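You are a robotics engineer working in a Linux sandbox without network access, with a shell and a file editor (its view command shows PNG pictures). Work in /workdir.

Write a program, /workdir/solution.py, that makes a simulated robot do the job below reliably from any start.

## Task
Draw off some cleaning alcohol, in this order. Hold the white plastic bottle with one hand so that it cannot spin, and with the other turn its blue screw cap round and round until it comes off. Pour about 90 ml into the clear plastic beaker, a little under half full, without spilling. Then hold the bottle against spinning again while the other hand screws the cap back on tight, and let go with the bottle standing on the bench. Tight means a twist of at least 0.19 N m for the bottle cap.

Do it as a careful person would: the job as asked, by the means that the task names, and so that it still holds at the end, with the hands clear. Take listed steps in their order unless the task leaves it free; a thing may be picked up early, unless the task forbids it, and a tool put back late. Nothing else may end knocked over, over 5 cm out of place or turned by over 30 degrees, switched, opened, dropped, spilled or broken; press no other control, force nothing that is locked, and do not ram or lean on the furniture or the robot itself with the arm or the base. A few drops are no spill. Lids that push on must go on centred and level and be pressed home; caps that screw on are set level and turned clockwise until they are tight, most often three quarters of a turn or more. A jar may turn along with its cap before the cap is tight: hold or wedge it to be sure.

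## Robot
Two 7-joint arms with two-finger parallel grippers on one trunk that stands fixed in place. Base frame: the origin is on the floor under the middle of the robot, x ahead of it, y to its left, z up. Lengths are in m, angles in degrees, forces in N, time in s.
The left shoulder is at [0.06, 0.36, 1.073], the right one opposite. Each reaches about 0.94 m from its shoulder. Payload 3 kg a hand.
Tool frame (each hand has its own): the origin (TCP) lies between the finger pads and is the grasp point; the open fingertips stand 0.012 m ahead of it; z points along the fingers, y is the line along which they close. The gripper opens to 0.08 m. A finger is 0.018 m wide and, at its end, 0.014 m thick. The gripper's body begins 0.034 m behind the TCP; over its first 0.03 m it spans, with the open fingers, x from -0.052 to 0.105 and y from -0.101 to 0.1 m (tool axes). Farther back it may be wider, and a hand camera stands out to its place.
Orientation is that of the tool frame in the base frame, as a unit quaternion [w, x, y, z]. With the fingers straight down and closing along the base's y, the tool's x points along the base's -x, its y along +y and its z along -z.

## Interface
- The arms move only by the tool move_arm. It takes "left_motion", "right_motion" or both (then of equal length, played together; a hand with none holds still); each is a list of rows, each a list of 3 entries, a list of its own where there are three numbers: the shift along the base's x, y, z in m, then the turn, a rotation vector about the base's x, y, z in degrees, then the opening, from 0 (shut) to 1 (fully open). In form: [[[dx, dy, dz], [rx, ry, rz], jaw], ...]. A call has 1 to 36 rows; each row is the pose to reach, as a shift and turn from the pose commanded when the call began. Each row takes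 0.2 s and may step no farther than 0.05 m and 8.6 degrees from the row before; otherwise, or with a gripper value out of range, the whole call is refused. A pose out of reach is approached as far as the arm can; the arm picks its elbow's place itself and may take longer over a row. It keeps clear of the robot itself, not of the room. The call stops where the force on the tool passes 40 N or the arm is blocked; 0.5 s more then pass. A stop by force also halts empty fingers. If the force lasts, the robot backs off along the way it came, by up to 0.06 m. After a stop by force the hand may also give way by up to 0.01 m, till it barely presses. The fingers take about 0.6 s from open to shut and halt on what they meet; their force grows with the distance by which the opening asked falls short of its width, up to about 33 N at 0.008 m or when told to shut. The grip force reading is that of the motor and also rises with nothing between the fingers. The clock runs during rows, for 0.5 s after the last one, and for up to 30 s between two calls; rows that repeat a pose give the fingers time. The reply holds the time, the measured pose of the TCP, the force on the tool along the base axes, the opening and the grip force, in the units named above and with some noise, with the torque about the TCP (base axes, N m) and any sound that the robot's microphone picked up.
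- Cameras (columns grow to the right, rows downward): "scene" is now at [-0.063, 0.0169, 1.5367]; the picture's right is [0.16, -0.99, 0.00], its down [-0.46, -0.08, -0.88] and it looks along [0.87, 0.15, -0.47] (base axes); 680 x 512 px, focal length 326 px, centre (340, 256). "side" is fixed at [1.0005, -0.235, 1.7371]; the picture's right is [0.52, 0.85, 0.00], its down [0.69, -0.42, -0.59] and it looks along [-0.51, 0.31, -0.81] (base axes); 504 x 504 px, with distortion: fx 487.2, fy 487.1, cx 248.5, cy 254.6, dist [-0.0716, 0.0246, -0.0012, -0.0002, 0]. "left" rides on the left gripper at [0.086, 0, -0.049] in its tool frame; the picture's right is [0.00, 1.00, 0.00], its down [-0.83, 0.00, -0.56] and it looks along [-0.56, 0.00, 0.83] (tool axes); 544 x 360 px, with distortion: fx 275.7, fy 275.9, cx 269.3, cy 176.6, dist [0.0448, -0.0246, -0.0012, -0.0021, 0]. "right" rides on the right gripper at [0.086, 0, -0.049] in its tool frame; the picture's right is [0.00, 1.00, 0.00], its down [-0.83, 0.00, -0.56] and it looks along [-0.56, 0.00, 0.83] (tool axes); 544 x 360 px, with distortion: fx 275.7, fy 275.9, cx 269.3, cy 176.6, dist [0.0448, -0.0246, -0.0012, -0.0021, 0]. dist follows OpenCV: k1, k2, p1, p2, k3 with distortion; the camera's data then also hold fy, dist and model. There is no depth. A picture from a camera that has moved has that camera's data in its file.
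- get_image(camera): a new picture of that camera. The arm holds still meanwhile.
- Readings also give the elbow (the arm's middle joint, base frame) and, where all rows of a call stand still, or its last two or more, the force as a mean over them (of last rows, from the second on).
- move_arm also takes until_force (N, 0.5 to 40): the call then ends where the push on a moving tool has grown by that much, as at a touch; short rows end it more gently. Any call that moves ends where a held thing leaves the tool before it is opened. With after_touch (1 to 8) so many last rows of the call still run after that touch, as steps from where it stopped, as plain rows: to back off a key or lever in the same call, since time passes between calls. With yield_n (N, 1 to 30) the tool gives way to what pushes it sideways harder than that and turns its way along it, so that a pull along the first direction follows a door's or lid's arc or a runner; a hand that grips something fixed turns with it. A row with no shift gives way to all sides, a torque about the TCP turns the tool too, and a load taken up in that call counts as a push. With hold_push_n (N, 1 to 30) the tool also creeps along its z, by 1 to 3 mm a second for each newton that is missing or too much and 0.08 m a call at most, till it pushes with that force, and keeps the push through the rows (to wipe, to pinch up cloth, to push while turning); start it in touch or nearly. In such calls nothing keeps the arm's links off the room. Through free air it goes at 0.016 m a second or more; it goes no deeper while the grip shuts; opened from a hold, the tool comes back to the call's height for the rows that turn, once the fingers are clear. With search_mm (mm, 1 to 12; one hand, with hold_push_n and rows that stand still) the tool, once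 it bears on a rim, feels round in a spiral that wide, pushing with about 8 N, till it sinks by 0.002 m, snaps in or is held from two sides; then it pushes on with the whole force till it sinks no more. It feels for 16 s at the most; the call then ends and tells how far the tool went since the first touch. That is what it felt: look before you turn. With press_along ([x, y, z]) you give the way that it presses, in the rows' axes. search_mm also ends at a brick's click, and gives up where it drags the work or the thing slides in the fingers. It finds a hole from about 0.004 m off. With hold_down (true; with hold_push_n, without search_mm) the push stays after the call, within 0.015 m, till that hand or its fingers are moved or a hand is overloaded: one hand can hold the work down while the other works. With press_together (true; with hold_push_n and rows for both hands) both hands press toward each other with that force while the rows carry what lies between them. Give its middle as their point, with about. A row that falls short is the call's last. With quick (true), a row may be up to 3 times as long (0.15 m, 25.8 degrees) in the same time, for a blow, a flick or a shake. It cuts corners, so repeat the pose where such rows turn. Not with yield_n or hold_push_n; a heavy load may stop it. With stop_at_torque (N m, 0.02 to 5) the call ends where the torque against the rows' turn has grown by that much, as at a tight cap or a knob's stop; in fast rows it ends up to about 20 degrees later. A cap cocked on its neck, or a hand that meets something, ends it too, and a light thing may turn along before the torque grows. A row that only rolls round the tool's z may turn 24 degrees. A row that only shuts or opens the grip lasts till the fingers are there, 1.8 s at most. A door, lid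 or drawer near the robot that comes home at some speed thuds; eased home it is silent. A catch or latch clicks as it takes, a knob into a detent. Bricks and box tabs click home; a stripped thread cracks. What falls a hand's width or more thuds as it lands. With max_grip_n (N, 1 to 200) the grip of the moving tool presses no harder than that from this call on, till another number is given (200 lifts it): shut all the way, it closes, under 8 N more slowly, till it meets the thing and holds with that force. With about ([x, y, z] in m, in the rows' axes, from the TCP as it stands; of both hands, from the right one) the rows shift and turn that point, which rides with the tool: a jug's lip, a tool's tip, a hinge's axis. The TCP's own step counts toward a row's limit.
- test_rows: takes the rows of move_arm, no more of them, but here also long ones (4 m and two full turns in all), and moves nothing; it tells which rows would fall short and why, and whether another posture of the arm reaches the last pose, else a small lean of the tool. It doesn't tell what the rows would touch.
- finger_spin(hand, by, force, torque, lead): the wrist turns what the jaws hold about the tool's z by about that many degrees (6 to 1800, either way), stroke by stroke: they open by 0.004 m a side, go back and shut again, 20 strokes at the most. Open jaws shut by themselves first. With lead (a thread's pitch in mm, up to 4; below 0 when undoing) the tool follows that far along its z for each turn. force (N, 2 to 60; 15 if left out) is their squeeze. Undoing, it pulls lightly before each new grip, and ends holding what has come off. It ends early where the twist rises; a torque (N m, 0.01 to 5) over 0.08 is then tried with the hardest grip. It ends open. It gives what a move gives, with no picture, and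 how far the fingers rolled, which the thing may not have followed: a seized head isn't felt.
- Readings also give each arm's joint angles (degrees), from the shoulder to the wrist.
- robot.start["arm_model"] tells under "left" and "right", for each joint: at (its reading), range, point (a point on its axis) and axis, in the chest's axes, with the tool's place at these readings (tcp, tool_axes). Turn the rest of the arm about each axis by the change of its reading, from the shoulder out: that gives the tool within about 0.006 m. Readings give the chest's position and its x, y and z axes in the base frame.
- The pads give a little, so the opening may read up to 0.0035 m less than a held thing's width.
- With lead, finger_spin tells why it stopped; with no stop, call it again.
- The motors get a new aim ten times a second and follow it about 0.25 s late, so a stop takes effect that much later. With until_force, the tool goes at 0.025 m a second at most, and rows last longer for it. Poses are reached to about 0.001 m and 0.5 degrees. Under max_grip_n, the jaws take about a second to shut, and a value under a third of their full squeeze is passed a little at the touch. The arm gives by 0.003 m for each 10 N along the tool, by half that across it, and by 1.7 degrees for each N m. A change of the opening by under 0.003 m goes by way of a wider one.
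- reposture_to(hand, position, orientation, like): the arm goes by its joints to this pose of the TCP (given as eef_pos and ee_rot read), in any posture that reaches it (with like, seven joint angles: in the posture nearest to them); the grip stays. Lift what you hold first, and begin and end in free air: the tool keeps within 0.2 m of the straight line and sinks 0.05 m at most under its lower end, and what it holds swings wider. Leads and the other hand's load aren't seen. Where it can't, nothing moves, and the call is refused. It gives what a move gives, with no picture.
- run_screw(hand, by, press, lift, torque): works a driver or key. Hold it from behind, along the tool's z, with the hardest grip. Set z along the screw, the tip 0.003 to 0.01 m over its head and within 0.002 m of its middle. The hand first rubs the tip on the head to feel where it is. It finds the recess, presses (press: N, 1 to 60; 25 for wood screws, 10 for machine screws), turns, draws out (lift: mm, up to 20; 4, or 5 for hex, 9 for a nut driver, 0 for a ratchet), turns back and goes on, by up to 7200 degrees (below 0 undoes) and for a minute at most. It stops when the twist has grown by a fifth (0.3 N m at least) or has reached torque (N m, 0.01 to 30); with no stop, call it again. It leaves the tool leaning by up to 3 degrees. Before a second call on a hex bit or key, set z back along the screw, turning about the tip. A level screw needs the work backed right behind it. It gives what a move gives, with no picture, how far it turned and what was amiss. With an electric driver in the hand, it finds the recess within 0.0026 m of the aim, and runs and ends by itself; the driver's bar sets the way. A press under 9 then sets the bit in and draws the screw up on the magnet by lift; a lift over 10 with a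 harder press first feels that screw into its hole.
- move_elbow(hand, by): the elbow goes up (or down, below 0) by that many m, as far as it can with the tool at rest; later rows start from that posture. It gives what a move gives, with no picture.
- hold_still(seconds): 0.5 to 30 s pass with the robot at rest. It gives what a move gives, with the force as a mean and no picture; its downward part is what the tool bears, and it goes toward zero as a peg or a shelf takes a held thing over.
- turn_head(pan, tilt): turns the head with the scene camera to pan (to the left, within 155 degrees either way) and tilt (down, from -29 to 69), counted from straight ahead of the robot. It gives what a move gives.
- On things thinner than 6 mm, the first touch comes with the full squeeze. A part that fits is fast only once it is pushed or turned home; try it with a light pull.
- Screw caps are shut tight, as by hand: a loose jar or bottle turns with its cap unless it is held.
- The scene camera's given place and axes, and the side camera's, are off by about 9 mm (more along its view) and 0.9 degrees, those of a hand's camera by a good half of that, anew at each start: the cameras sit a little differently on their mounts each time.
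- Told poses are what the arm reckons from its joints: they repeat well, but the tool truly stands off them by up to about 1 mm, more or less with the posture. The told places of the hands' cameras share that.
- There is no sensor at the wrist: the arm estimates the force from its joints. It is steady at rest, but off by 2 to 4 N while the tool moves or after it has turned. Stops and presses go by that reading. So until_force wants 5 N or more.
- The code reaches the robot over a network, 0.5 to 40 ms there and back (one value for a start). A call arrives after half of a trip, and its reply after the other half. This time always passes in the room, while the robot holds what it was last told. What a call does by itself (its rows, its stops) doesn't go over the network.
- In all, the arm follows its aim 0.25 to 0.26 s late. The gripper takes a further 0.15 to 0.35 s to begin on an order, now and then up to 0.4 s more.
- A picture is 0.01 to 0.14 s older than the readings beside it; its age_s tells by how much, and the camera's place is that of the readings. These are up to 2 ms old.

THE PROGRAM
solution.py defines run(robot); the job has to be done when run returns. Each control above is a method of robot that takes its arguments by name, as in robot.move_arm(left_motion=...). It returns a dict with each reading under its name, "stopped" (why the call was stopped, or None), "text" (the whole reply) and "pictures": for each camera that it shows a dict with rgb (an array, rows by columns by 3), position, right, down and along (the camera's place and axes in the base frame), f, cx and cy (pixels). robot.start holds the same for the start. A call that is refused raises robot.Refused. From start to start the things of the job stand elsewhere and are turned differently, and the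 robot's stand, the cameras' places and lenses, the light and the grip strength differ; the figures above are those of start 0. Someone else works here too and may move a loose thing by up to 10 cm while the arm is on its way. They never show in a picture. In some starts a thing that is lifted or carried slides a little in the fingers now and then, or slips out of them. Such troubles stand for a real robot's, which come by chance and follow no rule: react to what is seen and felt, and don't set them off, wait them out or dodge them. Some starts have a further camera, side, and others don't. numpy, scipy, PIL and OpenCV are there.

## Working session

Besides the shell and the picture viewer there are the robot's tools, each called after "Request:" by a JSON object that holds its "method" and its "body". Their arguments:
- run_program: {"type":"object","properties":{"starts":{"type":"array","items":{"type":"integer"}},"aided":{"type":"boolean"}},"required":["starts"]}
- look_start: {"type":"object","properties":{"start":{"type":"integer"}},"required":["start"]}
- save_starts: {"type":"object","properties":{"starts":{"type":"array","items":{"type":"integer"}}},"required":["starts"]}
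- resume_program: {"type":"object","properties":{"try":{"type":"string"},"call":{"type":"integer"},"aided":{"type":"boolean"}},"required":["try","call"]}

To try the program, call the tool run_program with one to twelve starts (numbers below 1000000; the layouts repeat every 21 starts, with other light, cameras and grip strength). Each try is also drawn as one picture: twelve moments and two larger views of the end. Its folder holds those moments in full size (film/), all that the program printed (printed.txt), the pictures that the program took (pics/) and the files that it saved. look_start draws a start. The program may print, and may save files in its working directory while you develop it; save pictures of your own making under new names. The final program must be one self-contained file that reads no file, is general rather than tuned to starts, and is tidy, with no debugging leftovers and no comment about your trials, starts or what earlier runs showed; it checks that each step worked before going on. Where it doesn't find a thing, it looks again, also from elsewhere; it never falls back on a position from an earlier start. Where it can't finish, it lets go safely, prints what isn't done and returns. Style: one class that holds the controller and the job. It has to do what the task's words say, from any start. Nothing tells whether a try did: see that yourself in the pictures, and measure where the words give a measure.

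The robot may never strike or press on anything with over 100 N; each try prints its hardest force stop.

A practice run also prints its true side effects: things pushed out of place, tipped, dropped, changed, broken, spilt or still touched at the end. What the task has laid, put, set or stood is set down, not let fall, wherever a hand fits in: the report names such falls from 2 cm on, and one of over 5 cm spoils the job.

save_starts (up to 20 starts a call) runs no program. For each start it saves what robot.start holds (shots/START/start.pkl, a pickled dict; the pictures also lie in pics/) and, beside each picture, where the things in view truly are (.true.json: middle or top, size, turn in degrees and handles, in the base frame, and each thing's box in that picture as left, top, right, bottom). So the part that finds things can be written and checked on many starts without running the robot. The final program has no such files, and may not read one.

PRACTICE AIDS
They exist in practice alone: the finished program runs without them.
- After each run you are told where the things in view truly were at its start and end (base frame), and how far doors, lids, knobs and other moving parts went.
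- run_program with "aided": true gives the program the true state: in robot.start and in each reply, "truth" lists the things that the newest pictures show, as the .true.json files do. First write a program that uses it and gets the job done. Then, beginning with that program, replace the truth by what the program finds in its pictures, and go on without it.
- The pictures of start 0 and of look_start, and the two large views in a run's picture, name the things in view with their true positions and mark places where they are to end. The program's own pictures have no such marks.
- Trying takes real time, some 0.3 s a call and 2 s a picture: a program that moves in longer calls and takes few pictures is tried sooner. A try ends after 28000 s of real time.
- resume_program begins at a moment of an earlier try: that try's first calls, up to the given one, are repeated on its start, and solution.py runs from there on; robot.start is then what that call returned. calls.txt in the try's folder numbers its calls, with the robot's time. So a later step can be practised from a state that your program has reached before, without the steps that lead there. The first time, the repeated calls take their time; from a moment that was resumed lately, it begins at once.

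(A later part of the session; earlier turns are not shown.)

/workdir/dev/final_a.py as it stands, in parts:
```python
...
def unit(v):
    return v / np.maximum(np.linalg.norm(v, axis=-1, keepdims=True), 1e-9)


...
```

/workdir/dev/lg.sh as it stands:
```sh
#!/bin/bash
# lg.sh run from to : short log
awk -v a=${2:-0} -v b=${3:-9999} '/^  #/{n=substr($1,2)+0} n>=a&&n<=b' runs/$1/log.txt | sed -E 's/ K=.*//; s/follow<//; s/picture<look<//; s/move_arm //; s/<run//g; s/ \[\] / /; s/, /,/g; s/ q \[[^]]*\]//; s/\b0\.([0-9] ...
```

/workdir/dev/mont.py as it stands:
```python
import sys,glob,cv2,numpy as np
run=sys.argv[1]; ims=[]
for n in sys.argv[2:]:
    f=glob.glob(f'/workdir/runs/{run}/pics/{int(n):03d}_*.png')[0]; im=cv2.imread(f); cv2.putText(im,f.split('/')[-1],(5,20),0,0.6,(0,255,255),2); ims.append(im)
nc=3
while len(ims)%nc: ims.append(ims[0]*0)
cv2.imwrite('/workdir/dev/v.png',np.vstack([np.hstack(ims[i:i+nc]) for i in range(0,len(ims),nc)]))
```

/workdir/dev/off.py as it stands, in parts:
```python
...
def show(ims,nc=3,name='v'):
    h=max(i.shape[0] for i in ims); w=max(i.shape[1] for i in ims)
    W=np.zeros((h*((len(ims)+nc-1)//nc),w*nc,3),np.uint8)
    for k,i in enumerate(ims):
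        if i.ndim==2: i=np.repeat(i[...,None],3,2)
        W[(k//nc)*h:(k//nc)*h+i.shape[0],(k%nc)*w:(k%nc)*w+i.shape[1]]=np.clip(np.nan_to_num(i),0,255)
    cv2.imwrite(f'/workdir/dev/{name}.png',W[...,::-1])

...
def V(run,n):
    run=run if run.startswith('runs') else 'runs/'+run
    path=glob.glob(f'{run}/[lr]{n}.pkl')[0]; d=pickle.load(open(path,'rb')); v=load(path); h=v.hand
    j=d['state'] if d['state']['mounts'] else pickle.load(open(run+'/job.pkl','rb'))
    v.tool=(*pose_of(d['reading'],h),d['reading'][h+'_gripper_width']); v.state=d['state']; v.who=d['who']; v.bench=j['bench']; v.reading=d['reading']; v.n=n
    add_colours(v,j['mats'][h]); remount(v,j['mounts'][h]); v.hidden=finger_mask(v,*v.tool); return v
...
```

Request:
{"method": "run_program", "body": {"starts": [179,180,182,183,184,187,193,194,195,196], "aided": true}}

```text
start 179: the program ran to its end; ended at 804 s after 413 calls; force stops 0; side effects: none; picture: runs/043_start179/film.png
truly, at the start (base frame, m): isopropanol bottle middle [0.859, -0.056, 0.976], turned 147.0 degrees; plastic beaker middle [0.734, 0.038, 0.942], turned 136.0 degrees; parts scale tare button middle [0.662, -0.255, 0.921], slid to -0.0 (shut 0.0, open 0.002); parts scale middle [0.748, -0.2, 0.911], turned -90.0 degrees; bottle cap middle [0.859, -0.056, 1.045], turned 147.0 degrees
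truly, at the end (base frame, m): isopropanol bottle middle [0.625, 0.303, 0.976], turned 170.0 degrees; plastic beaker middle [0.734, 0.038, 0.942], turned 136.0 degrees; bottle cap middle [0.625, 0.303, 1.046], turned -68.0 degrees; parts scale tare button middle [0.662, -0.255, 0.921], slid to -0.0 (shut 0.0, open 0.002)
truly, parts that move: parts scale tare button slides from 0 (shut) to 2 (open) mm: -0 at the start, -0 to -0 on the way, -0 at the end; left rework bench drawer slides from 0 (shut) to 415 (open) mm: 0 at the start, 0 to 0 on the way, 0 at the end; right rework bench drawer slides from 0 (shut) to 415 (open) mm: 0 at the start, 0 to 0 on the way, 0 at the end
SHIFT beaker [-10.  53.]
Setback: the beaker is no longer seen where it was
SHIFT beaker [ 28. -24.]
Setback: the beaker is no longer seen where it was
Done: about 91 ml are in the beaker and the cap is tight.

start 180: the program ran to its end; ended at 689 s after 353 calls; force stops 0; side effects: none; picture: runs/043_start180/film.png
truly, at the start (base frame, m): isopropanol bottle middle [0.657, 0.022, 0.976], turned -172.0 degrees; plastic beaker middle [0.634, -0.181, 0.942], turned -112.0 degrees; bottle cap middle [0.657, 0.022, 1.045], turned -172.0 degrees; parts scale tare button middle [0.712, -0.305, 0.921], slid to -0.0 (shut 0.0, open 0.002); parts scale middle [0.798, -0.25, 0.911], turned -90.0 degrees; pliers middle [0.878, 0.095, 0.91], turned -60.0 degrees
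truly, at the end (base frame, m): isopropanol bottle middle [0.677, 0.101, 0.976], turned -160.0 degrees; plastic beaker middle [0.634, -0.181, 0.942], turned -113.0 degrees; bottle cap middle [0.677, 0.101, 1.046], turned -17.0 degrees
truly, parts that move: parts scale tare button slides from 0 (shut) to 2 (open) mm: -0 at the start, -0 to -0 on the way, -0 at the end; left rework bench drawer slides from 0 (shut) to 415 (open) mm: 0 at the start, 0 to 0 on the way, 0 at the end; right rework bench drawer slides from 0 (shut) to 415 (open) mm: 0 at the start, 0 to 0 on the way, 0 at the end
SHIFT beaker [-28. -78.]
Setback: the beaker is no longer seen where it was
SHIFT beaker [-24. -75.]
Setback: the beaker is no longer seen where it was
Done: about 88 ml are in the beaker and the cap is tight.

start 182: the program ran to its end; ended at 715 s after 381 calls; force stops 1, the hardest at 40 N; side effects: none; picture: runs/043_start182/film.png
truly, at the start (base frame, m): isopropanol bottle middle [0.664, 0.297, 0.976], turned -141.0 degrees; plastic beaker middle [0.797, -0.107, 0.942], turned -139.0 degrees; bottle cap middle [0.664, 0.297, 1.045], turned -141.0 degrees; parts scale tare button middle [0.662, -0.305, 0.921], slid to -0.0 (shut 0.0, open 0.002); parts scale middle [0.748, -0.25, 0.911], turned -90.0 degrees
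truly, at the end (base frame, m): isopropanol bottle middle [0.702, 0.229, 0.976], turned -138.0 degrees; plastic beaker middle [0.797, -0.107, 0.942], turned -139.0 degrees; bottle cap middle [0.702, 0.229, 1.046], turned -46.0 degrees; parts scale tare button middle [0.662, -0.305, 0.921], slid to -0.0 (shut 0.0, open 0.002)
truly, parts that move: parts scale tare button slides from 0 (shut) to 2 (open) mm: -0 at the start, -0 to -0 on the way, -0 at the end; left rework bench drawer slides from 0 (shut) to 415 (open) mm: 0 at the start, 0 to 0 on the way, 0 at the end; right rework bench drawer slides from 0 (shut) to 415 (open) mm: 0 at the start, 0 to 0 on the way, 0 at the end
SHIFT beaker [-41. -15.]
Setback: the beaker is no longer seen where it was
Setback: the cap isn't seen lying on the bench
SHIFT beaker [ 15. -56.]
Setback: the beaker is no longer seen where it was
Done: about 89 ml are in the beaker and the cap is tight.

start 183: the program ran to its end; ended at 746 s after 393 calls; force stops 0; side effects: none; picture: runs/043_start183/film.png
truly, at the start (base frame, m): isopropanol bottle middle [0.629, 0.296, 0.976], turned -132.0 degrees; plastic beaker middle [0.835, -0.03, 0.942], turned 6.0 degrees; bottle cap middle [0.629, 0.296, 1.045], turned -132.0 degrees
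truly, at the end (base frame, m): isopropanol bottle middle [0.701, 0.168, 0.976], turned -122.0 degrees; plastic beaker middle [0.835, -0.03, 0.942], turned 6.0 degrees; bottle cap middle [0.701, 0.168, 1.046], turned 15.0 degrees
truly, parts that move: left rework bench drawer slides from 0 (shut) to 415 (open) mm: 0 at the start, 0 to 0 on the way, 0 at the end; parts scale tare button slides from 0 (shut) to 2 (open) mm: -0 at the start, -0 to -0 on the way, -0 at the end; right rework bench drawer slides from 0 (shut) to 415 (open) mm: 0 at the start, 0 to 0 on the way, 0 at the end
SHIFT beaker [-13. -33.]
Setback: the beaker is no longer seen where it was
SHIFT beaker [91. 20.]
Setback: the beaker is no longer seen where it was
Done: about 92 ml are in the beaker and the cap is tight.

start 184: the program ran to its end; ended at 860 s after 456 calls; force stops 0; side effects: none; picture: runs/043_start184/film.png
truly, at the start (base frame, m): isopropanol bottle middle [0.776, -0.051, 0.976], turned -49.0 degrees; plastic beaker middle [0.955, -0.205, 0.942], turned -179.0 degrees; parts scale tare button middle [0.662, -0.305, 0.921], slid to -0.0 (shut 0.0, open 0.002); bottle cap middle [0.776, -0.051, 1.045], turned -49.0 degrees; parts scale middle [0.748, -0.25, 0.911], turned -90.0 degrees
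truly, at the end (base frame, m): isopropanol bottle middle [0.623, -0.083, 0.976], turned -69.0 degrees; plastic beaker middle [0.955, -0.205, 0.942], turned -179.0 degrees; parts scale tare button middle [0.662, -0.305, 0.921], slid to -0.0 (shut 0.0, open 0.002); bottle cap middle [0.623, -0.083, 1.046], turned 63.0 degrees
truly, parts that move: parts scale tare button slides from 0 (shut) to 2 (open) mm: -0 at the start, -0 to -0 on the way, -0 at the end; left rework bench drawer slides from 0 (shut) to 415 (open) mm: 0 at the start, 0 to 0 on the way, 0 at the end; right rework bench drawer slides from 0 (shut) to 415 (open) mm: 0 at the start, 0 to 0 on the way, 0 at the end
SHIFT beaker [ 6. 38.]
Setback: the beaker is no longer seen where it was
SHIFT beaker [ -0. -89.]
Setback: the beaker is no longer seen where it was
Setback: the right hand didn't get there (stopped in row 36 (right hand): the held thing left the tool; the commanded pose is now the measured one)
Done: about 88 ml are in the beaker and the cap is tight.

start 187: the program ran to its end; ended at 697 s after 360 calls; force stops 0; side effects: none; picture: runs/043_start187/film.png
truly, at the start (base frame, m): isopropanol bottle middle [0.724, 0.234, 0.976], turned 9.0 degrees; plastic beaker middle [0.682, 0.055, 0.942], turned -77.0 degrees; parts scale tare button middle [0.712, -0.255, 0.921], slid to -0.0 (shut 0.0, open 0.002); bottle cap middle [0.724, 0.234, 1.045], turned 9.0 degrees; parts scale middle [0.798, -0.2, 0.911], turned -90.0 degrees
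truly, at the end (base frame, m): isopropanol bottle middle [0.679, 0.223, 0.976], turned -16.0 degrees; plastic beaker middle [0.682, 0.055, 0.942], turned -77.0 degrees; bottle cap middle [0.679, 0.223, 1.046], turned -178.0 degrees
truly, parts that move: parts scale tare button slides from 0 (shut) to 2 (open) mm: -0 at the start, -0 to -0 on the way, -0 at the end; left rework bench drawer slides from 0 (shut) to 415 (open) mm: 0 at the start, 0 to 0 on the way, 0 at the end
SHIFT beaker [-11.  65.]
Setback: the beaker is no longer seen where it was
SHIFT beaker [-91.   3.]
Setback: the beaker is no longer seen where it was
Done: about 93 ml are in the beaker and the cap is tight.

start 193: the program ran to its end; ended at 860 s after 447 calls; force stops 0; side effects: none; picture: runs/043_start193/film.png
truly, at the start (base frame, m): isopropanol bottle middle [0.764, 0.064, 0.976], turned -169.0 degrees; plastic beaker middle [0.957, 0.177, 0.942], turned 97.0 degrees; bottle cap middle [0.764, 0.064, 1.045], turned -169.0 degrees
truly, at the end (base frame, m): isopropanol bottle middle [0.678, 0.001, 0.976], turned -149.0 degrees; plastic beaker middle [0.957, 0.177, 0.942], turned 97.0 degrees
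truly, parts that move: left rework bench drawer slides from 0 (shut) to 415 (open) mm: 0 at the start, 0 to 0 on the way, 0 at the end; parts scale tare button slides from 0 (shut) to 2 (open) mm: -0 at the start, -0 to -0 on the way, -0 at the end; right rework bench drawer slides from 0 (shut) to 415 (open) mm: 0 at the start, 0 to 0 on the way, 0 at the end
SHIFT beaker [49.  7.]
Setback: the beaker is no longer seen where it was
SHIFT beaker [59. 58.]
Setback: the beaker is no longer seen where it was
Done: about 92 ml are in the beaker and the cap is tight.

start 194: the program ran to its end; ended at 822 s after 481 calls; force stops 0; side effects: none; picture: runs/043_start194/film.png
truly, at the start (base frame, m): isopropanol bottle middle [0.834, 0.127, 0.976], turned -130.0 degrees; plastic beaker middle [0.661, 0.078, 0.942], turned -33.0 degrees; bottle cap middle [0.834, 0.127, 1.045], turned -130.0 degrees; parts scale tare button middle [0.712, -0.305, 0.921], slid to -0.0 (shut 0.0, open 0.002); parts scale middle [0.798, -0.25, 0.911], turned -90.0 degrees
truly, at the end (base frame, m): isopropanol bottle middle [0.606, 0.002, 0.976], turned -105.0 degrees; plastic beaker middle [0.661, 0.078, 0.942], turned -33.0 degrees; parts scale middle [0.798, -0.25, 0.911], turned -90.0 degrees; parts scale tare button middle [0.712, -0.305, 0.921], slid to -0.0 (shut 0.0, open 0.002); bottle cap middle [0.699, 0.451, 0.91], turned -73.0 degrees
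truly, parts that move: parts scale tare button slides from 0 (shut) to 2 (open) mm: -0 at the start, -0 to -0 on the way, -0 at the end; left rework bench drawer slides from 0 (shut) to 415 (open) mm: 0 at the start, 0 to 0 on the way, 0 at the end
Setback: the bottle has slid in the fingers
Setback: the bottle didn't meet the bench
Setback: the bottle has slid in the fingers
Setback: the bottle clings to a finger
Setback: the bottle clings to a finger
Setback: the bottle clings to a finger
Setback: the bottle clings to a finger
SHIFT beaker [-11. -31.]
Setback: the beaker is no longer seen where it was
Setback: found no way to set the bottle down
SHIFT beaker [-53.  11.]
Setback: the beaker is no longer seen where it was
Not done: pouring 90 ml into the beaker; screwing the cap back on tight

start 195: the program ran to its end; ended at 818 s after 429 calls; force stops 0; side effects: none; picture: runs/043_start195/film.png
truly, at the start (base frame, m): isopropanol bottle middle [0.669, 0.125, 0.976], turned 94.0 degrees; plastic beaker middle [0.765, 0.079, 0.942], turned -109.0 degrees; bottle cap middle [0.669, 0.125, 1.045], turned 94.0 degrees; parts scale tare button middle [0.712, -0.355, 0.921], slid to -0.0 (shut 0.0, open 0.002)
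truly, at the end (base frame, m): isopropanol bottle middle [0.672, 0.149, 0.976], turned 73.0 degrees; plastic beaker middle [0.765, 0.079, 0.942], turned -109.0 degrees; bottle cap middle [0.672, 0.149, 1.046], turned -100.0 degrees; parts scale tare button middle [0.712, -0.355, 0.921], slid to -0.0 (shut 0.0, open 0.002)
truly, parts that move: parts scale tare button slides from 0 (shut) to 2 (open) mm: -0 at the start, -0 to -0 on the way, -0 at the end; left rework bench drawer slides from 0 (shut) to 415 (open) mm: 0 at the start, 0 to 0 on the way, 0 at the end
SHIFT beaker [-65.  21.]
Setback: the beaker is no longer seen where it was
SHIFT beaker [-44. -86.]
Setback: the beaker is no longer seen where it was
Setback: the beaker is no longer seen where it was
Done: about 92 ml are in the beaker and the cap is tight.

start 196: the program ran to its end; ended at 709 s after 376 calls; force stops 0; side effects: none; picture: runs/043_start196/film.png
truly, at the start (base frame, m): isopropanol bottle middle [0.793, -0.026, 0.976], turned -122.0 degrees; plastic beaker middle [0.639, -0.139, 0.942], turned -97.0 degrees; bottle cap middle [0.793, -0.026, 1.045], turned -122.0 degrees; parts scale tare button middle [0.712, -0.355, 0.921], slid to -0.0 (shut 0.0, open 0.002); parts scale middle [0.798, -0.3, 0.911], turned -90.0 degrees
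truly, at the end (base frame, m): isopropanol bottle middle [0.676, 0.049, 0.976], turned -101.0 degrees; plastic beaker middle [0.639, -0.139, 0.942], turned -97.0 degrees; parts scale tare button middle [0.712, -0.355, 0.921], slid to -0.0 (shut 0.0, open 0.002)
truly, parts that move: parts scale tare button slides from 0 (shut) to 2 (open) mm: -0 at the start, -0 to -0 on the way, -0 at the end; left rework bench drawer slides from 0 (shut) to 415 (open) mm: 0 at the start, 0 to 0 on the way, 0 at the end
SHIFT beaker [-78.  -1.]
Setback: the beaker is no longer seen where it was
SHIFT beaker [-31.  13.]
Setback: the beaker is no longer seen where it was
Done: about 88 ml are in the beaker and the cap is tight.
```

```bash
cd /workdir && grep -n 'passed its limit' runs/043_start182/log.txt | cut -c1-520; grep -n -m1 'stops so far' runs/043_start182/log.txt | cut -c1-520; grep -B6 "isn't seen lying" runs/043_start182/log.txt | cut -c1-200; echo; dev/lg.sh 043_start194 22 92 250 | grep -v -E '^(thing|confirm|calib)'
```

```text
533:  #357 move_arm left follow<touch_down<set_cap_on<recap t 662.6 [0.7012, 0.2277, 1.0567] q [33, 21, -25, 94, 10, 67, 119] F [1.1, -0.2, 0.2] w 0.0305 ['stops so far: 1, the hardest at 40 N', 'stopped in row 19 (right hand): the force on the tool passed its limit at 40 N (the readings are from after the stop); the commanded pose is now the measured one'] B=[0.702, 0.229, 0.976]/1 C=[0.701, 0.229, 1.05]/0 K=[0.797, -0.107, 0.942]/0
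533:  #357 move_arm left follow<touch_down<set_cap_on<recap t 662.6 [0.7012, 0.2277, 1.0567] q [33, 21, -25, 94, 10, 67, 119] F [1.1, -0.2, 0.2] w 0.0305 ['stops so far: 1, the hardest at 40 N', 'stopped in row 19 (right hand): the force on the tool passed its limit at 40 N (the readings are from after the stop); the commanded pose is now the measured one'] B=[0.702, 0.229, 0.976]/1 C=[0.701, 0.229, 1.05]/0 K=[0.797, -0.107, 0.942]/0
  #104 move_arm right follow<move<survey<run t 219.8 [0.6997, -0.1096, 1.2298] q [17, 3, 5, 107, -9, 31, -168] F [1.2, 0.2, -1.6] w 0.0797 [] B=[0.664, 0.296, 0.976]/0 C=[0.675, 0.45, 0.91]/0 K=[0.797
  #105 pic right picture<survey<run<run B=[0.664, 0.296, 0.976]/0 C=[0.675, 0.45, 0.91]/0 K=[0.797, -0.107, 0.942]/0
survey bottle [0.6633 0.2943 0.903 ] 0.3428
capped -0.002 0.0546
survey cap [0.6738 0.449  0.903 ] 0.322
attitude [0.6738 0.449  0.903 ] 0.3229 [  0.6676   0.4437 212.6414] 0.239
SETBACK the cap isn't seen lying on the bench

  #22 right move<survey t 29.2 [.7404,-.1509,1.2001] F [1.2,1.7,-1.5] w .08 B=[.834,.127,.976]/0 C=[.834,.127,1.045]/0
  #23 pic right picture<survey B=[.834,.127,.976]/0 C=[.834,.127,1.045]/0
survey bottle [.8333 .1269 .9049] .3448
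capped .0002 .6424
survey beaker [.6613 .0782 .9049] .3941
fetch 1000.0 5.6152 {'cost': .27,'foot': [.675,.2,.905],'bearing': -76.773,'lift': .018}
take {'cost': 1.521,'hand': 'left','foot': [.833,.127,.905],'bearing': -76.773,'height': .078,'start': [-3,32,-5,81,95,86,67],'end': [5,53,-1,73,101,76,52]}
  #24 reposture_to right travel<park<take_bottle<fetch t 39.6 [.6118,-.3112,1.2363] F [1.0,-.6,-2.0] w .08 B=[.834,.127,.976]/0 C=[.834,.127,1.045]/0
  #25 reposture_to right travel<park<take_bottle<fetch t 41.9 [.4198,-.4003,1.2503] F [-.3,.2,-.6] w .08 B=[.834,.127,.976]/0 C=[.834,.127,1.045]/0
  #26 reposture_to left travel<take_bottle<fetch<hold_for_capping t 44.6 [.7562,.211,1.1649] F [2.4,1.0,-2.5] w .08 B=[.834,.127,.976]/0 C=[.834,.127,1.045]/0
  #27 reposture_to left travel<take_bottle<fetch<hold_for_capping t 47.3 [.7698,.2196,1.1849] F [1.3,-.9,-.3] w .08 B=[.834,.127,.976]/0 C=[.834,.127,1.045]/0
  #28 reposture_to left travel<take_bottle<fetch<hold_for_capping t 49.7 [.805,.2492,1.1847] F [-.8,.4,4.7] w .08 B=[.834,.127,.976]/0 C=[.834,.127,1.045]/0
  #29 left move<take_bottle<fetch t 51.8 [.808,.232,1.1045] F [-.7,-.1,4.6] w .08 B=[.834,.127,.976]/0 C=[.834,.127,1.045]/0
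  #30 left move<take_bottle<fetch t 52.7 [.8085,.2332,1.1036] F [-1.1,.1,5.4] w .08 B=[.834,.127,.976]/0 C=[.834,.127,1.045]/0
  #31 pic left take_bottle<fetch B=[.834,.127,.976]/0 C=[.834,.127,1.045]/0
  #32 left move<take_bottle<fetch t 55.4 [.8158,.2161,.9831] F [.6,-.1,5.7] w .08 B=[.834,.127,.976]/0 C=[.834,.127,1.045]/0
  #33 pic left take_bottle<fetch B=[.834,.127,.976]/0 C=[.834,.127,1.045]/0
  #34 left move<take_bottle<fetch t 57.1 [.8237,.1777,.9828] F [-1.4,-.1,5.8] w .08 B=[.834,.127,.976]/0 C=[.834,.127,1.045]/0
  #35 left move<take_bottle<fetch t 58.0 [.8247,.1791,.9827] F [-1.7,-.4,5.7] w .08 B=[.834,.127,.976]/0 C=[.834,.127,1.045]/0
  #36 pic left take_bottle<fetch B=[.834,.127,.976]/0 C=[.834,.127,1.045]/0
  #37 left move<take_bottle<fetch t 60.4 [.835,.132,.9833] F [-1.2,-.2,5.9] w .08 B=[.834,.127,.976]/0 C=[.834,.127,1.045]/0
  #38 left move<take_bottle<fetch t 61.3 [.8346,.1334,.9833] F [-1.7,-.3,4.9] w .08 B=[.834,.127,.976]/0 C=[.834,.127,1.045]/0
  #39 left jaws<take_bottle<fetch<hold_for_capping t 62.4 [.8346,.1334,.9833] F [-1.5,-.4,4.7] w .064 B=[.834,.127,.976]/0 C=[.834,.127,1.045]/0
  #40 left jaws<take_bottle<fetch<hold_for_capping t 64.2 [.8346,.1334,.9836] F [-2.1,-.8,7.1] w .0567 B=[.835,.127,.976]/1 C=[.835,.127,1.046]/1
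  #41 pic left see_in_hand<take_bottle B=[.835,.127,.976]/1 C=[.835,.127,1.046]/1
in hand [47.5 -.8  2.2] .0 .58
  #42 left move<carry<set_down t 66.6 [.8348,.1339,1.0004] F [-.5,-.5,2.9] w .0567 B=[.835,.128,.993]/1 C=[.835,.128,1.062]/1
  #43 pic left see_in_hand<check_grip B=[.835,.128,.993]/1 C=[.835,.128,1.062]/1
in hand [47.6 -.7  2. ] .6 .58
  #44 left move<carry<set_down t 70.2 [.7553,.1662,1.0023] F [3.1,-.7,8.3] w .0573 B=[.76,.157,.979]/15 C=[.744,.164,1.046]/15
  #45 left move<carry<set_down t 71.1 [.7555,.1674,1.0025] F [2.4,-1.5,10.7] w .0573 B=[.76,.157,.979]/15 C=[.744,.166,1.046]/15
  #46 pic left see_in_hand<check_grip B=[.76,.157,.979]/15 C=[.744,.166,1.046]/15
in hand [-6.6  3.3 20. ] -10.2 .26
SETBACK the bottle has slid in the fingers
  #47 right jaws<clear_hands t 73.3 [.4197,-.4003,1.2503] F [-1.0,.3,-1.9] w .08 B=[.76,.157,.979]/15 C=[.744,.166,1.046]/15
  #48 right jaws<clear_hands t 74.2 [.4197,-.4003,1.2502] F [-1.3,.3,-2.1] w .08 B=[.76,.157,.979]/15 C=[.744,.166,1.046]/15
  #49 pic left see_in_hand<check_grip B=[.76,.157,.979]/15 C=[.744,.166,1.046]/15
in hand [-4.8  3.7 18.8] -10.6 .24
  #50 left move<carry<set_down t 77.8 [.754,.1667,1.0534] F [.0,.0,2.6] w .0573 B=[.758,.157,1.029]/14 C=[.744,.166,1.097]/14
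  #51 left move<carry<set_down t 78.7 [.756,.1681,1.0554] F [-.4,-.4,2.1] w .0573 B=[.761,.158,1.032]/15 C=[.745,.167,1.099]/15
  #52 pic left see_in_hand<check_grip B=[.761,.158,1.032]/15 C=[.745,.167,1.099]/15
in hand [-2.7  3.7 16.6] -10.6 .25
  #53 left move<carry<set_down t 81.3 [.7734,.1757,1.0549] F [-.3,-.3,2.0] w .0573 B=[.777,.169,1.03]/11 C=[.764,.17,1.098]/11
  #54 pic left see_in_hand<check_grip B=[.777,.169,1.03]/11 C=[.764,.17,1.098]/11
in hand [ 3.3  4.7 13. ] -8.8 .28
  #55 left move<set_down<stand_bottle_nearby t 84.2 [.7752,.1708,1.0371] F [-.9,-.8,3.6] w .0573 B=[.779,.163,1.012]/12 C=[.765,.166,1.08]/12
  #56 left move<set_down<stand_bottle_nearby t 85.1 [.7753,.1719,1.0357] F [-.9,-1.6,4.0] w .0573 B=[.779,.164,1.011]/12 C=[.765,.167,1.079]/12
  #57 left touch_down<set_down<stand_bottle_nearby t 89.4 [.7758,.1716,1.0208] F [1.4,2.1,-1.5] w .0573 B=[.78,.164,.996]/12 C=[.766,.167,1.064]/12
SETBACK the bottle didn't meet the bench
  #58 right jaws<clear_hands t 90.3 [.4199,-.4003,1.2502] F [-.7,2.1,-1.5] w .08 B=[.78,.164,.996]/12 C=[.766,.167,1.064]/12
  #59 right jaws<clear_hands t 91.2 [.4199,-.4003,1.2502] F [-.6,2.3,-1.5] w .08 B=[.78,.164,.996]/12 C=[.766,.167,1.064]/12
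  #60 pic left see_in_hand<check_grip B=[.78,.164,.996]/12 C=[.766,.167,1.064]/12
in hand [ 7.3  5.3 10.5] -7.9 .28
SETBACK the bottle has slid in the fingers
  #61 right jaws<clear_hands t 93.0 [.4199,-.4003,1.2502] F [-.9,2.3,-1.5] w .08 B=[.78,.164,.996]/12 C=[.766,.167,1.064]/12
  #62 right jaws<clear_hands t 94.0 [.4199,-.4003,1.2502] F [-.8,2.2,-1.4] w .08 B=[.78,.164,.996]/12 C=[.766,.167,1.064]/12
  #63 pic left see_in_hand<check_grip B=[.78,.164,.996]/12 C=[.766,.167,1.064]/12
in hand [9.3 6.  8.8] -8.7 .29
  #64 left touch_down<stand_bottle_nearby<clear_hands t 96.5 [.7757,.1711,1.019] F [-.1,.4,-2.5] w .0573 B=[.78,.164,.994]/12 C=[.766,.167,1.062]/12
  #65 left jaws<release<let_go<clear_hands t 97.9 [.7758,.1712,1.019] F [.6,-.7,-.4] w .0613 B=[.785,.16,.978]/8 C=[.776,.16,1.047]/8
  #66 left jaws<release<let_go<clear_hands t 99.3 [.7759,.1712,1.0189] F [.6,-1.0,-1.8] w .0653 B=[.787,.161,.978]/6 C=[.779,.16,1.047]/6
  #67 left jaws<release<let_go<clear_hands t 100.6 [.7759,.1712,1.019] F [.4,-.8,-1.3] w .08 B=[.794,.16,.976]/1 C=[.792,.16,1.046]/1
  #68 pic left see_in_hand<clings B=[.794,.16,.976]/1 C=[.792,.16,1.046]/1
in hand [ 12.4 -15.5  10.2] -4.9 .56
  #69 left jaws<release<let_go<clear_hands t 102.8 [.776,.1712,1.0192] F [-.1,-.9,.1] w .064 B=[.787,.159,.978]/6 C=[.78,.158,1.047]/6
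  #70 left jaws<release<let_go<clear_hands t 105.3 [.7759,.1712,1.019] F [.0,-.3,-1.1] w .0514 B=[.782,.159,.979]/11 C=[.769,.157,1.047]/11
  #71 left jaws<release<let_go<clear_hands t 106.2 [.7759,.1712,1.019] F [-.1,-.5,-1.3] w .0514 B=[.782,.159,.979]/10 C=[.769,.157,1.047]/10
  #72 left jaws<release<let_go<clear_hands t 107.1 [.776,.1712,1.0193] F [-.1,-1.0,-.6] w .0556 B=[.783,.159,.978]/9 C=[.772,.157,1.047]/9
  #73 left jaws<release<let_go<clear_hands t 108.5 [.7761,.1712,1.0185] F [-.1,-1.0,-.9] w .0596 B=[.785,.159,.978]/8 C=[.775,.158,1.047]/8
  #74 left jaws<release<let_go<clear_hands t 109.8 [.7761,.1712,1.0185] F [-.1,-1.8,-2.0] w .0798 B=[.793,.161,.976]/1 C=[.792,.161,1.046]/1
  #75 pic left see_in_hand<clings B=[.793,.161,.976]/1 C=[.792,.161,1.046]/1
in hand [ 12.9 -14.9   9.6] -4.9 .55
  #76 left jaws<release<let_go<clear_hands t 112.1 [.7757,.1712,1.0189] F [-.5,-1.3,.6] w .0636 B=[.786,.159,.978]/7 C=[.778,.158,1.047]/7
  #77 left jaws<release<let_go<clear_hands t 116.0 [.7757,.1712,1.0195] F [.6,-1.0,1.2] w .0508 B=[.781,.159,.978]/10 C=[.769,.158,1.047]/10
  #78 left jaws<release<let_go<clear_hands t 116.9 [.7758,.1712,1.0195] F [.1,-1.1,1.5] w .0508 B=[.781,.159,.978]/10 C=[.77,.158,1.047]/10
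  #79 left jaws<release<let_go<clear_hands t 118.3 [.7759,.1713,1.0184] F [.0,-.7,-.8] w .0548 B=[.782,.16,.978]/9 C=[.771,.16,1.047]/9
  #80 left jaws<release<let_go<clear_hands t 119.7 [.776,.1713,1.0185] F [.3,-.8,-1.1] w .0588 B=[.784,.16,.978]/7 C=[.775,.16,1.047]/7
  #81 left jaws<release<let_go<clear_hands t 121.0 [.776,.1713,1.0185] F [.8,-.8,-1.4] w .0798 B=[.793,.161,.976]/0 C=[.793,.16,1.046]/0
  #82 pic left see_in_hand<clings B=[.793,.161,.976]/0 C=[.793,.16,1.046]/0
in hand [ 13.  -16.    9.8] -4.5 .57
  #83 left jaws<release<let_go<clear_hands t 123.1 [.7761,.1713,1.0186] F [.6,.1,-.4] w .064 B=[.787,.159,.978]/5 C=[.78,.158,1.047]/5
  #84 left jaws<release<let_go<clear_hands t 125.2 [.7757,.1713,1.0189] F [.3,-1.0,-.4] w .0512 B=[.781,.158,.978]/10 C=[.77,.156,1.047]/10
  #85 left jaws<release<let_go<clear_hands t 126.1 [.7757,.1713,1.0189] F [.3,-.9,-.6] w .0512 B=[.781,.158,.978]/9 C=[.77,.156,1.047]/9
  #86 left jaws<release<let_go<clear_hands t 127.0 [.7758,.1714,1.019] F [.2,-1.1,.0] w .0552 B=[.783,.159,.978]/8 C=[.773,.157,1.047]/8
  #87 left jaws<release<let_go<clear_hands t 128.4 [.776,.1714,1.0186] F [-.3,-.8,-1.0] w .0592 B=[.784,.159,.978]/7 C=[.776,.158,1.047]/7
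  #88 left jaws<release<let_go<clear_hands t 129.7 [.776,.1714,1.0186] F [-.6,-1.4,-1.2] w .08 B=[.793,.161,.976]/0 C=[.793,.161,1.045]/0
  #89 pic left see_in_hand<clings B=[.793,.161,.976]/0 C=[.793,.161,1.045]/0
in hand [ 12.7 -16.    9.9] -4.4 .56
  #90 left jaws<release<let_go<clear_hands t 131.7 [.7761,.1714,1.0188] F [-.8,-1.6,.3] w .064 B=[.787,.159,.978]/5 C=[.781,.158,1.047]/5
  #91 left jaws<release<let_go<clear_hands t 133.8 [.7759,.1714,1.0186] F [.4,-1.9,-.1] w .0514 B=[.781,.158,.978]/9 C=[.77,.156,1.047]/9
  #92 left jaws<release<let_go<clear_hands t 134.7 [.7759,.1714,1.0186] F [.5,-1.9,-.3] w .0514 B=[.781,.158,.978]/9 C=[.77,.156,1.047]/9
```

```bash
cd /workdir && python dev/mont.py 043_start194 43 46 52 54 60 68 && cat > dev/e41.py <<'EOF'
exec(open('/workdir/dev/off.py').read())
for n in (43,46,52,54,60,68):
    v=V('043_start194',n); T=v.truth; B=np.array(T['isopropanol bottle']['centre']); C=np.array(T['bottle cap']['centre'])
    p,R,w=v.tool; ax=unit(C-B); ring=B+ax*(0.130-0.074)
    print(n,'ring',(R.T@(ring-p)*1000).round(1),'axis',(R.T@ax).round(3),'mid',(R.T@(B-p)*1000).round(1),w)
EOF
python dev/e41.py; dev/lg.sh 043_start194 225 300 200 | grep -v -E '^(thing|confirm|calib)' | grep -v -E 'survey' | tail -50
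```

```text
  #239 right jaws<clear_hands t 338.9 [.4198,-.4003,1.2502] F [-.6,.4,-.9] w .08 B=[.781,.158,.977]/4 C=[.776,.157,1.047]/4
  #240 right jaws<clear_hands t 339.8 [.4198,-.4003,1.2502] F [-.5,.3,-.7] w .08 B=[.781,.158,.977]/4 C=[.776,.157,1.047]/4
  #241 left jaws<release<let_go<clear_hands t 341.1 [.7768,.1721,1.0216] F [-.7,-1.2,-2.0] w .0512 B=[.783,.158,.977]/3 C=[.779,.158,1.046]/3
  #242 left jaws<release<let_go<clear_hands t 342.4 [.7769,.1721,1.0217] F [-.3,-1.4,-1.7] w .0552 B=[.784,.159,.977]/2 C=[.783,.159,1.046]/2
  #243 left jaws<release<let_go<clear_hands t 343.8 [.7769,.1721,1.0217] F [-1.0,-1.5,-2.0] w .08 B=[.786,.159,.976]/0 C=[.786,.159,1.045]/0
  #244 pic left see_in_hand<clings B=[.786,.159,.976]/0 C=[.786,.159,1.045]/0
in hand [ 9.9 -8.  10.7] -4.0 .55
  #245 left jaws<release<let_go<clear_hands t 345.9 [.7769,.1721,1.0217] F [-.6,-1.7,-1.6] w .064 B=[.786,.159,.976]/0 C=[.786,.159,1.045]/0
  #246 left jaws<release<let_go<clear_hands t 349.8 [.7765,.1723,1.0221] F [.6,-1.4,.0] w .0468 B=[.781,.158,.977]/4 C=[.776,.157,1.047]/4
  #247 left jaws<release<let_go<clear_hands t 350.7 [.7765,.1722,1.0221] F [.6,-1.2,.5] w .0468 B=[.781,.158,.977]/4 C=[.776,.157,1.047]/4
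  #248 left jaws<release<let_go<clear_hands t 352.4 [.7768,.172,1.0219] F [-.2,-1.6,-.9] w .054 B=[.784,.158,.977]/2 C=[.782,.158,1.046]/2
  #249 left jaws<release<let_go<clear_hands t 353.8 [.7771,.1715,1.0223] F [.2,-1.0,-1.4] w .055 B=[.784,.158,.976]/1 C=[.783,.157,1.046]/1
  #250 left jaws<release<let_go<clear_hands t 355.1 [.7771,.1715,1.0223] F [-.2,-1.5,-1.6] w .08 B=[.786,.159,.976]/0 C=[.786,.159,1.045]/0
  #251 pic left see_in_hand<clings B=[.786,.159,.976]/0 C=[.786,.159,1.045]/0
in hand [ 9.4 -7.7 10. ] -4.2 .55
  #252 left jaws<release<let_go<clear_hands t 357.1 [.7771,.1715,1.0223] F [.1,-1.5,-1.8] w .064 B=[.786,.159,.976]/0 C=[.786,.159,1.045]/0
  #253 left jaws<release<let_go<clear_hands t 361.3 [.7772,.1718,1.0232] F [.8,-1.5,1.5] w .0456 B=[.781,.158,.977]/4 C=[.777,.157,1.046]/4
  #254 left jaws<release<let_go<clear_hands t 362.2 [.7772,.1718,1.0232] F [.9,-1.4,1.4] w .0456 B=[.781,.158,.977]/4 C=[.777,.157,1.046]/4
  #255 left jaws<release<let_go<clear_hands t 364.2 [.777,.172,1.0217] F [.3,-2.0,-3.0] w .0498 B=[.782,.158,.977]/3 C=[.778,.157,1.046]/3
  #256 left jaws<release<let_go<clear_hands t 365.6 [.7771,.172,1.0218] F [.1,-1.8,-2.0] w .0538 B=[.784,.158,.977]/2 C=[.782,.158,1.046]/2
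  #257 left jaws<release<let_go<clear_hands t 367.1 [.7771,.172,1.0218] F [-.9,-2.1,-2.3] w .0798 B=[.786,.159,.976]/0 C=[.786,.159,1.045]/0
  #258 pic left see_in_hand<clings B=[.786,.159,.976]/0 C=[.786,.159,1.045]/0
in hand [ 9.8 -7.1 10.7] -4.0 .55
  #259 left jaws<release<let_go<clear_hands t 369.5 [.7771,.172,1.0218] F [-1.1,-2.0,-2.1] w .0636 B=[.786,.159,.976]/0 C=[.786,.159,1.045]/0
  #260 left jaws<release<let_go<clear_hands t 372.9 [.777,.1724,1.0234] F [.4,-1.6,1.2] w .0454 B=[.781,.158,.977]/3 C=[.777,.157,1.046]/3
  #261 left jaws<release<let_go<clear_hands t 373.8 [.777,.1724,1.0234] F [.3,-1.7,1.4] w .0454 B=[.781,.158,.977]/3 C=[.777,.157,1.046]/3
  #262 left jaws<release<let_go<clear_hands t 375.1 [.7769,.1722,1.0214] F [.3,-1.7,-.6] w .0493 B=[.782,.158,.977]/3 C=[.779,.157,1.046]/3
  #263 left jaws<release<let_go<clear_hands t 376.0 [.777,.1722,1.0215] F [.4,-1.7,-1.1] w .0536 B=[.784,.158,.976]/1 C=[.782,.158,1.046]/1
  #264 left jaws<release<let_go<clear_hands t 377.3 [.7765,.1722,1.0217] F [.0,-2.7,-1.1] w .08 B=[.785,.158,.976]/0 C=[.785,.158,1.045]/0
  #265 pic left see_in_hand<clings B=[.785,.158,.976]/0 C=[.785,.158,1.045]/0
in hand [10.1 -7.2 11.1] -4.2 .55
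  #266 left jaws<release<let_go<clear_hands t 379.7 [.7765,.1722,1.0217] F [-.2,-2.5,-1.0] w .064 B=[.785,.158,.976]/0 C=[.785,.158,1.045]/0
  #267 left jaws<release<let_go<clear_hands t 382.0 [.7762,.1724,1.0225] F [1.1,-.2,1.4] w .046 B=[.781,.158,.977]/4 C=[.776,.157,1.046]/4
  #268 left jaws<release<let_go<clear_hands t 382.9 [.7762,.1724,1.0225] F [1.1,-.3,1.6] w .046 B=[.781,.158,.977]/4 C=[.776,.157,1.046]/4
  #269 left jaws<release<let_go<clear_hands t 384.3 [.7765,.172,1.0218] F [.0,-.6,.2] w .0502 B=[.782,.158,.977]/3 C=[.779,.157,1.046]/3
  #270 left jaws<release<let_go<clear_hands t 385.7 [.7766,.172,1.0218] F [.2,-.2,-.7] w .0542 B=[.783,.158,.976]/1 C=[.782,.158,1.046]/1
  #271 left jaws<release<let_go<clear_hands t 387.0 [.7765,.172,1.0218] F [.0,-.4,-.9] w .08 B=[.785,.158,.976]/0 C=[.785,.158,1.045]/0
  #272 pic left see_in_hand<clings B=[.785,.158,.976]/0 C=[.785,.158,1.045]/0
in hand [ 9.5 -6.7 11. ] -4.0 .55
  #273 left move<let_go<clear_hands t 391.2 [.7556,.2536,1.0183] F [-1.4,-2.2,-1.2] w .08 B=[.785,.158,.976]/0 C=[.785,.158,1.045]/0
  #274 left move<let_go<clear_hands t 392.1 [.7561,.2553,1.0214] F [-1.3,-2.2,-1.5] w .08 B=[.785,.158,.976]/0 C=[.785,.158,1.045]/0
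  #275 pic left let_go<clear_hands B=[.785,.158,.976]/0 C=[.785,.158,1.045]/0
  #276 left move<rise<let_go t 394.6 [.7567,.2553,1.1856] F [-.8,-1.7,-2.1] w .08 B=[.785,.158,.976]/0 C=[.785,.158,1.045]/0
  #277 left move<rise<let_go t 395.6 [.7556,.2552,1.1846] F [-.1,-1.1,-2.0] w .08 B=[.785,.158,.976]/0 C=[.785,.158,1.045]/0
  #278 reposture_to left travel<park<clear_hands t 397.5 [.5785,.283,1.2246] F [.7,-1.1,-4.7] w .08 B=[.785,.158,.976]/0 C=[.785,.158,1.045]/0
  #279 reposture_to left travel<park<clear_hands t 399.4 [.4196,.3997,1.2499] F [.2,-1.1,-5.9] w .08 B=[.785,.158,.976]/0
capped .0006 .6267
fetch 1000.0 7.078 {'cost': .735,'foot': [.675,.2,.905],'bearing': -90.558,'lift': .018}
take {'cost': 1.119,'hand': 'left','foot': [.785,.158,.905],'bearing': -75.558,'height': .062,'start': [-5,23,-7,95,94,88,62],'end': [2,45,-1,90,102,79,45]}
  #300 reposture_to right travel<park<take_bottle<fetch t 437.1 [.5947,-.2982,1.2473] F [.7,1.1,-2.4] w .08 B=[.785,.158,.976]/0 C=[.785,.158,1.045]/0Traceback (most recent call last):
  File "/workdir/dev/mont.py", line 4, in <module>
    f=glob.glob(f'/workdir/runs/{run}/pics/{int(n):03d}_*.png')[0]; im=cv2.imread(f); cv2.putText(im,f.split('/')[-1],(5,20),0,0.6,(0,255,255),2); ims.append(im)
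      ~~~~~~~~~~~~~~~~~~~~~~~~~~~~~~~~~~~~~~~~~~~~~~~~~~~~~~~~~^^^
IndexError: list index out of range
python3.13: can't open file '/workdir/dev/e41.py': [Errno 2] No such file or directory
```

View /workdir/dev/v.png

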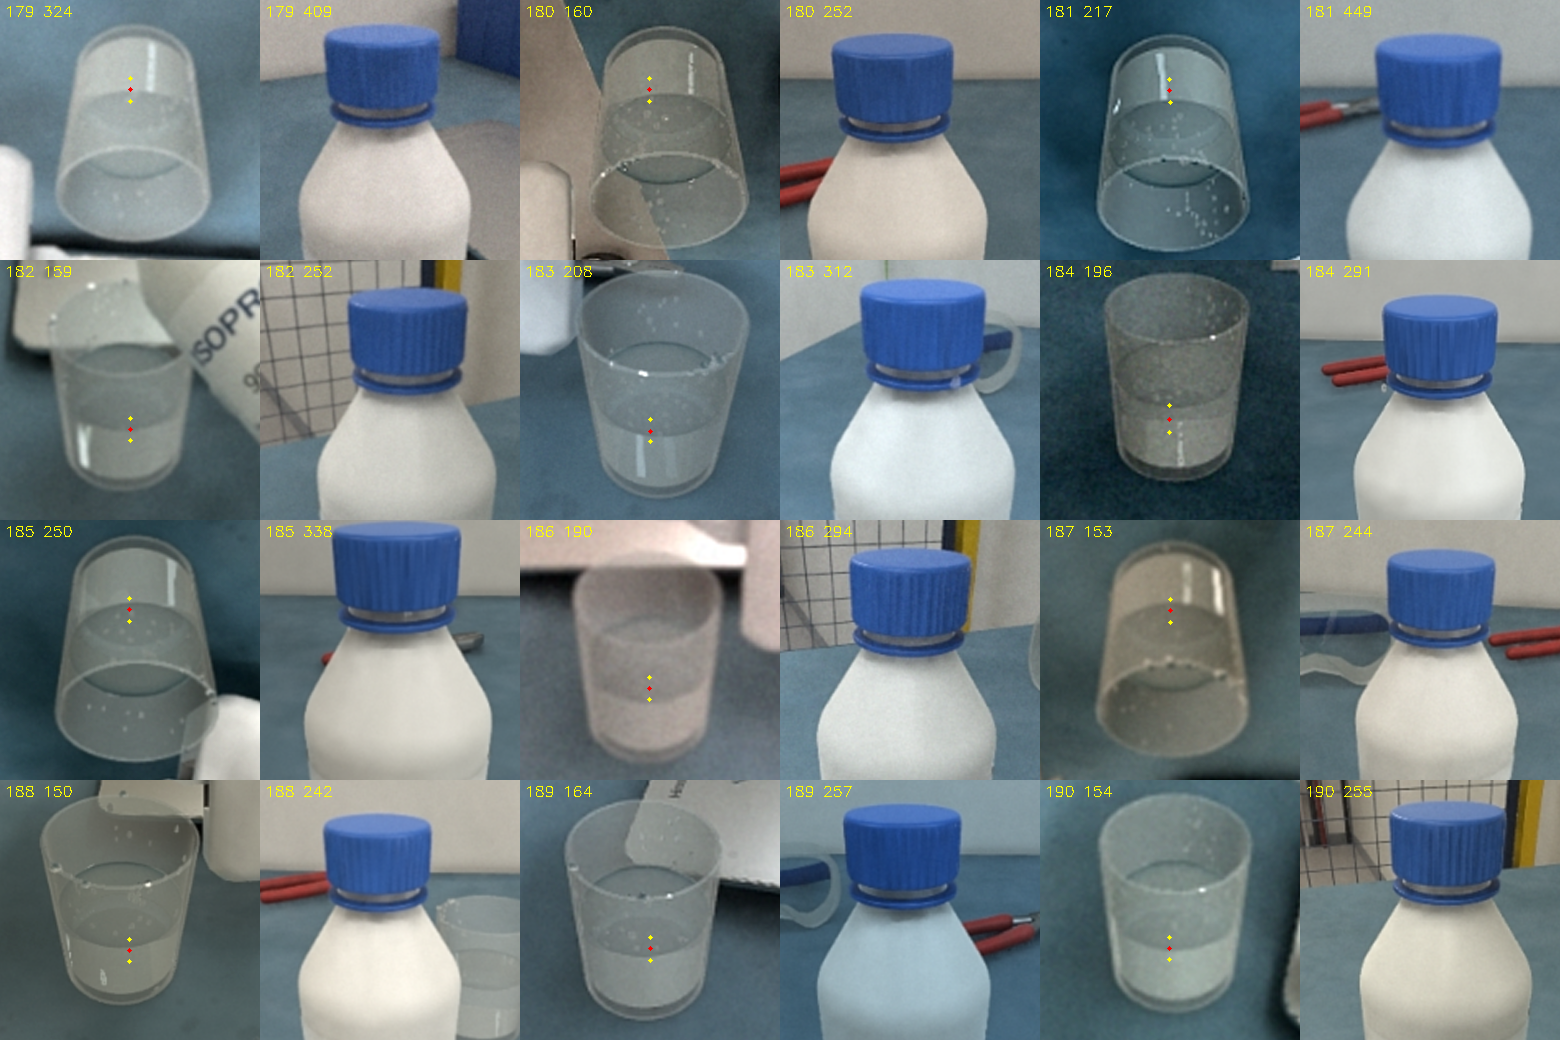

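```bash
cd /workdir && cat > dev/e41.py <<'EOF'
exec(open('/workdir/dev/off.py').read()); ims=[]
for n in (43,46,52,54,60,68):
    v=V('043_start194',n); T=v.truth; B=np.array(T['isopropanol bottle']['centre']); C=np.array(T['bottle cap']['centre'])
    p,R,w=v.tool; ax=unit(C-B); ring=B+ax*(0.130-0.074); ims.append(v.rgb)
    print(n,'ring',(R.T@(ring-p)*1000).round(1),'axis',(R.T@ax).round(3),'mid',(R.T@(B-p)*1000).round(1),w)
show(ims)
EOF
python dev/e41.py
```

```text
43 ring [48.6  1.   5.8] axis [ 1.    -0.002  0.   ] mid [-7.4  1.2  5.8] 0.0567
46 ring [30.6  8.7  1.1] axis [ 0.965  0.189 -0.18 ] mid [-23.5  -1.9  11.2] 0.0573
52 ring [30.6  8.4  1. ] axis [ 0.964  0.196 -0.178] mid [-23.4  -2.6  11. ] 0.0573
54 ring [30.4  8.2  0.6] axis [ 0.969  0.181 -0.17 ] mid [-23.9  -2.   10.1] 0.0573
60 ring [30.2  8.   0.8] axis [ 0.968  0.183 -0.172] mid [-24.   -2.2  10.5] 0.0573
68 ring [ 14.1 -13.5  13.6] axis [ 0.995  0.024 -0.093] mid [-41.6 -14.8  18.8] 0.08
```

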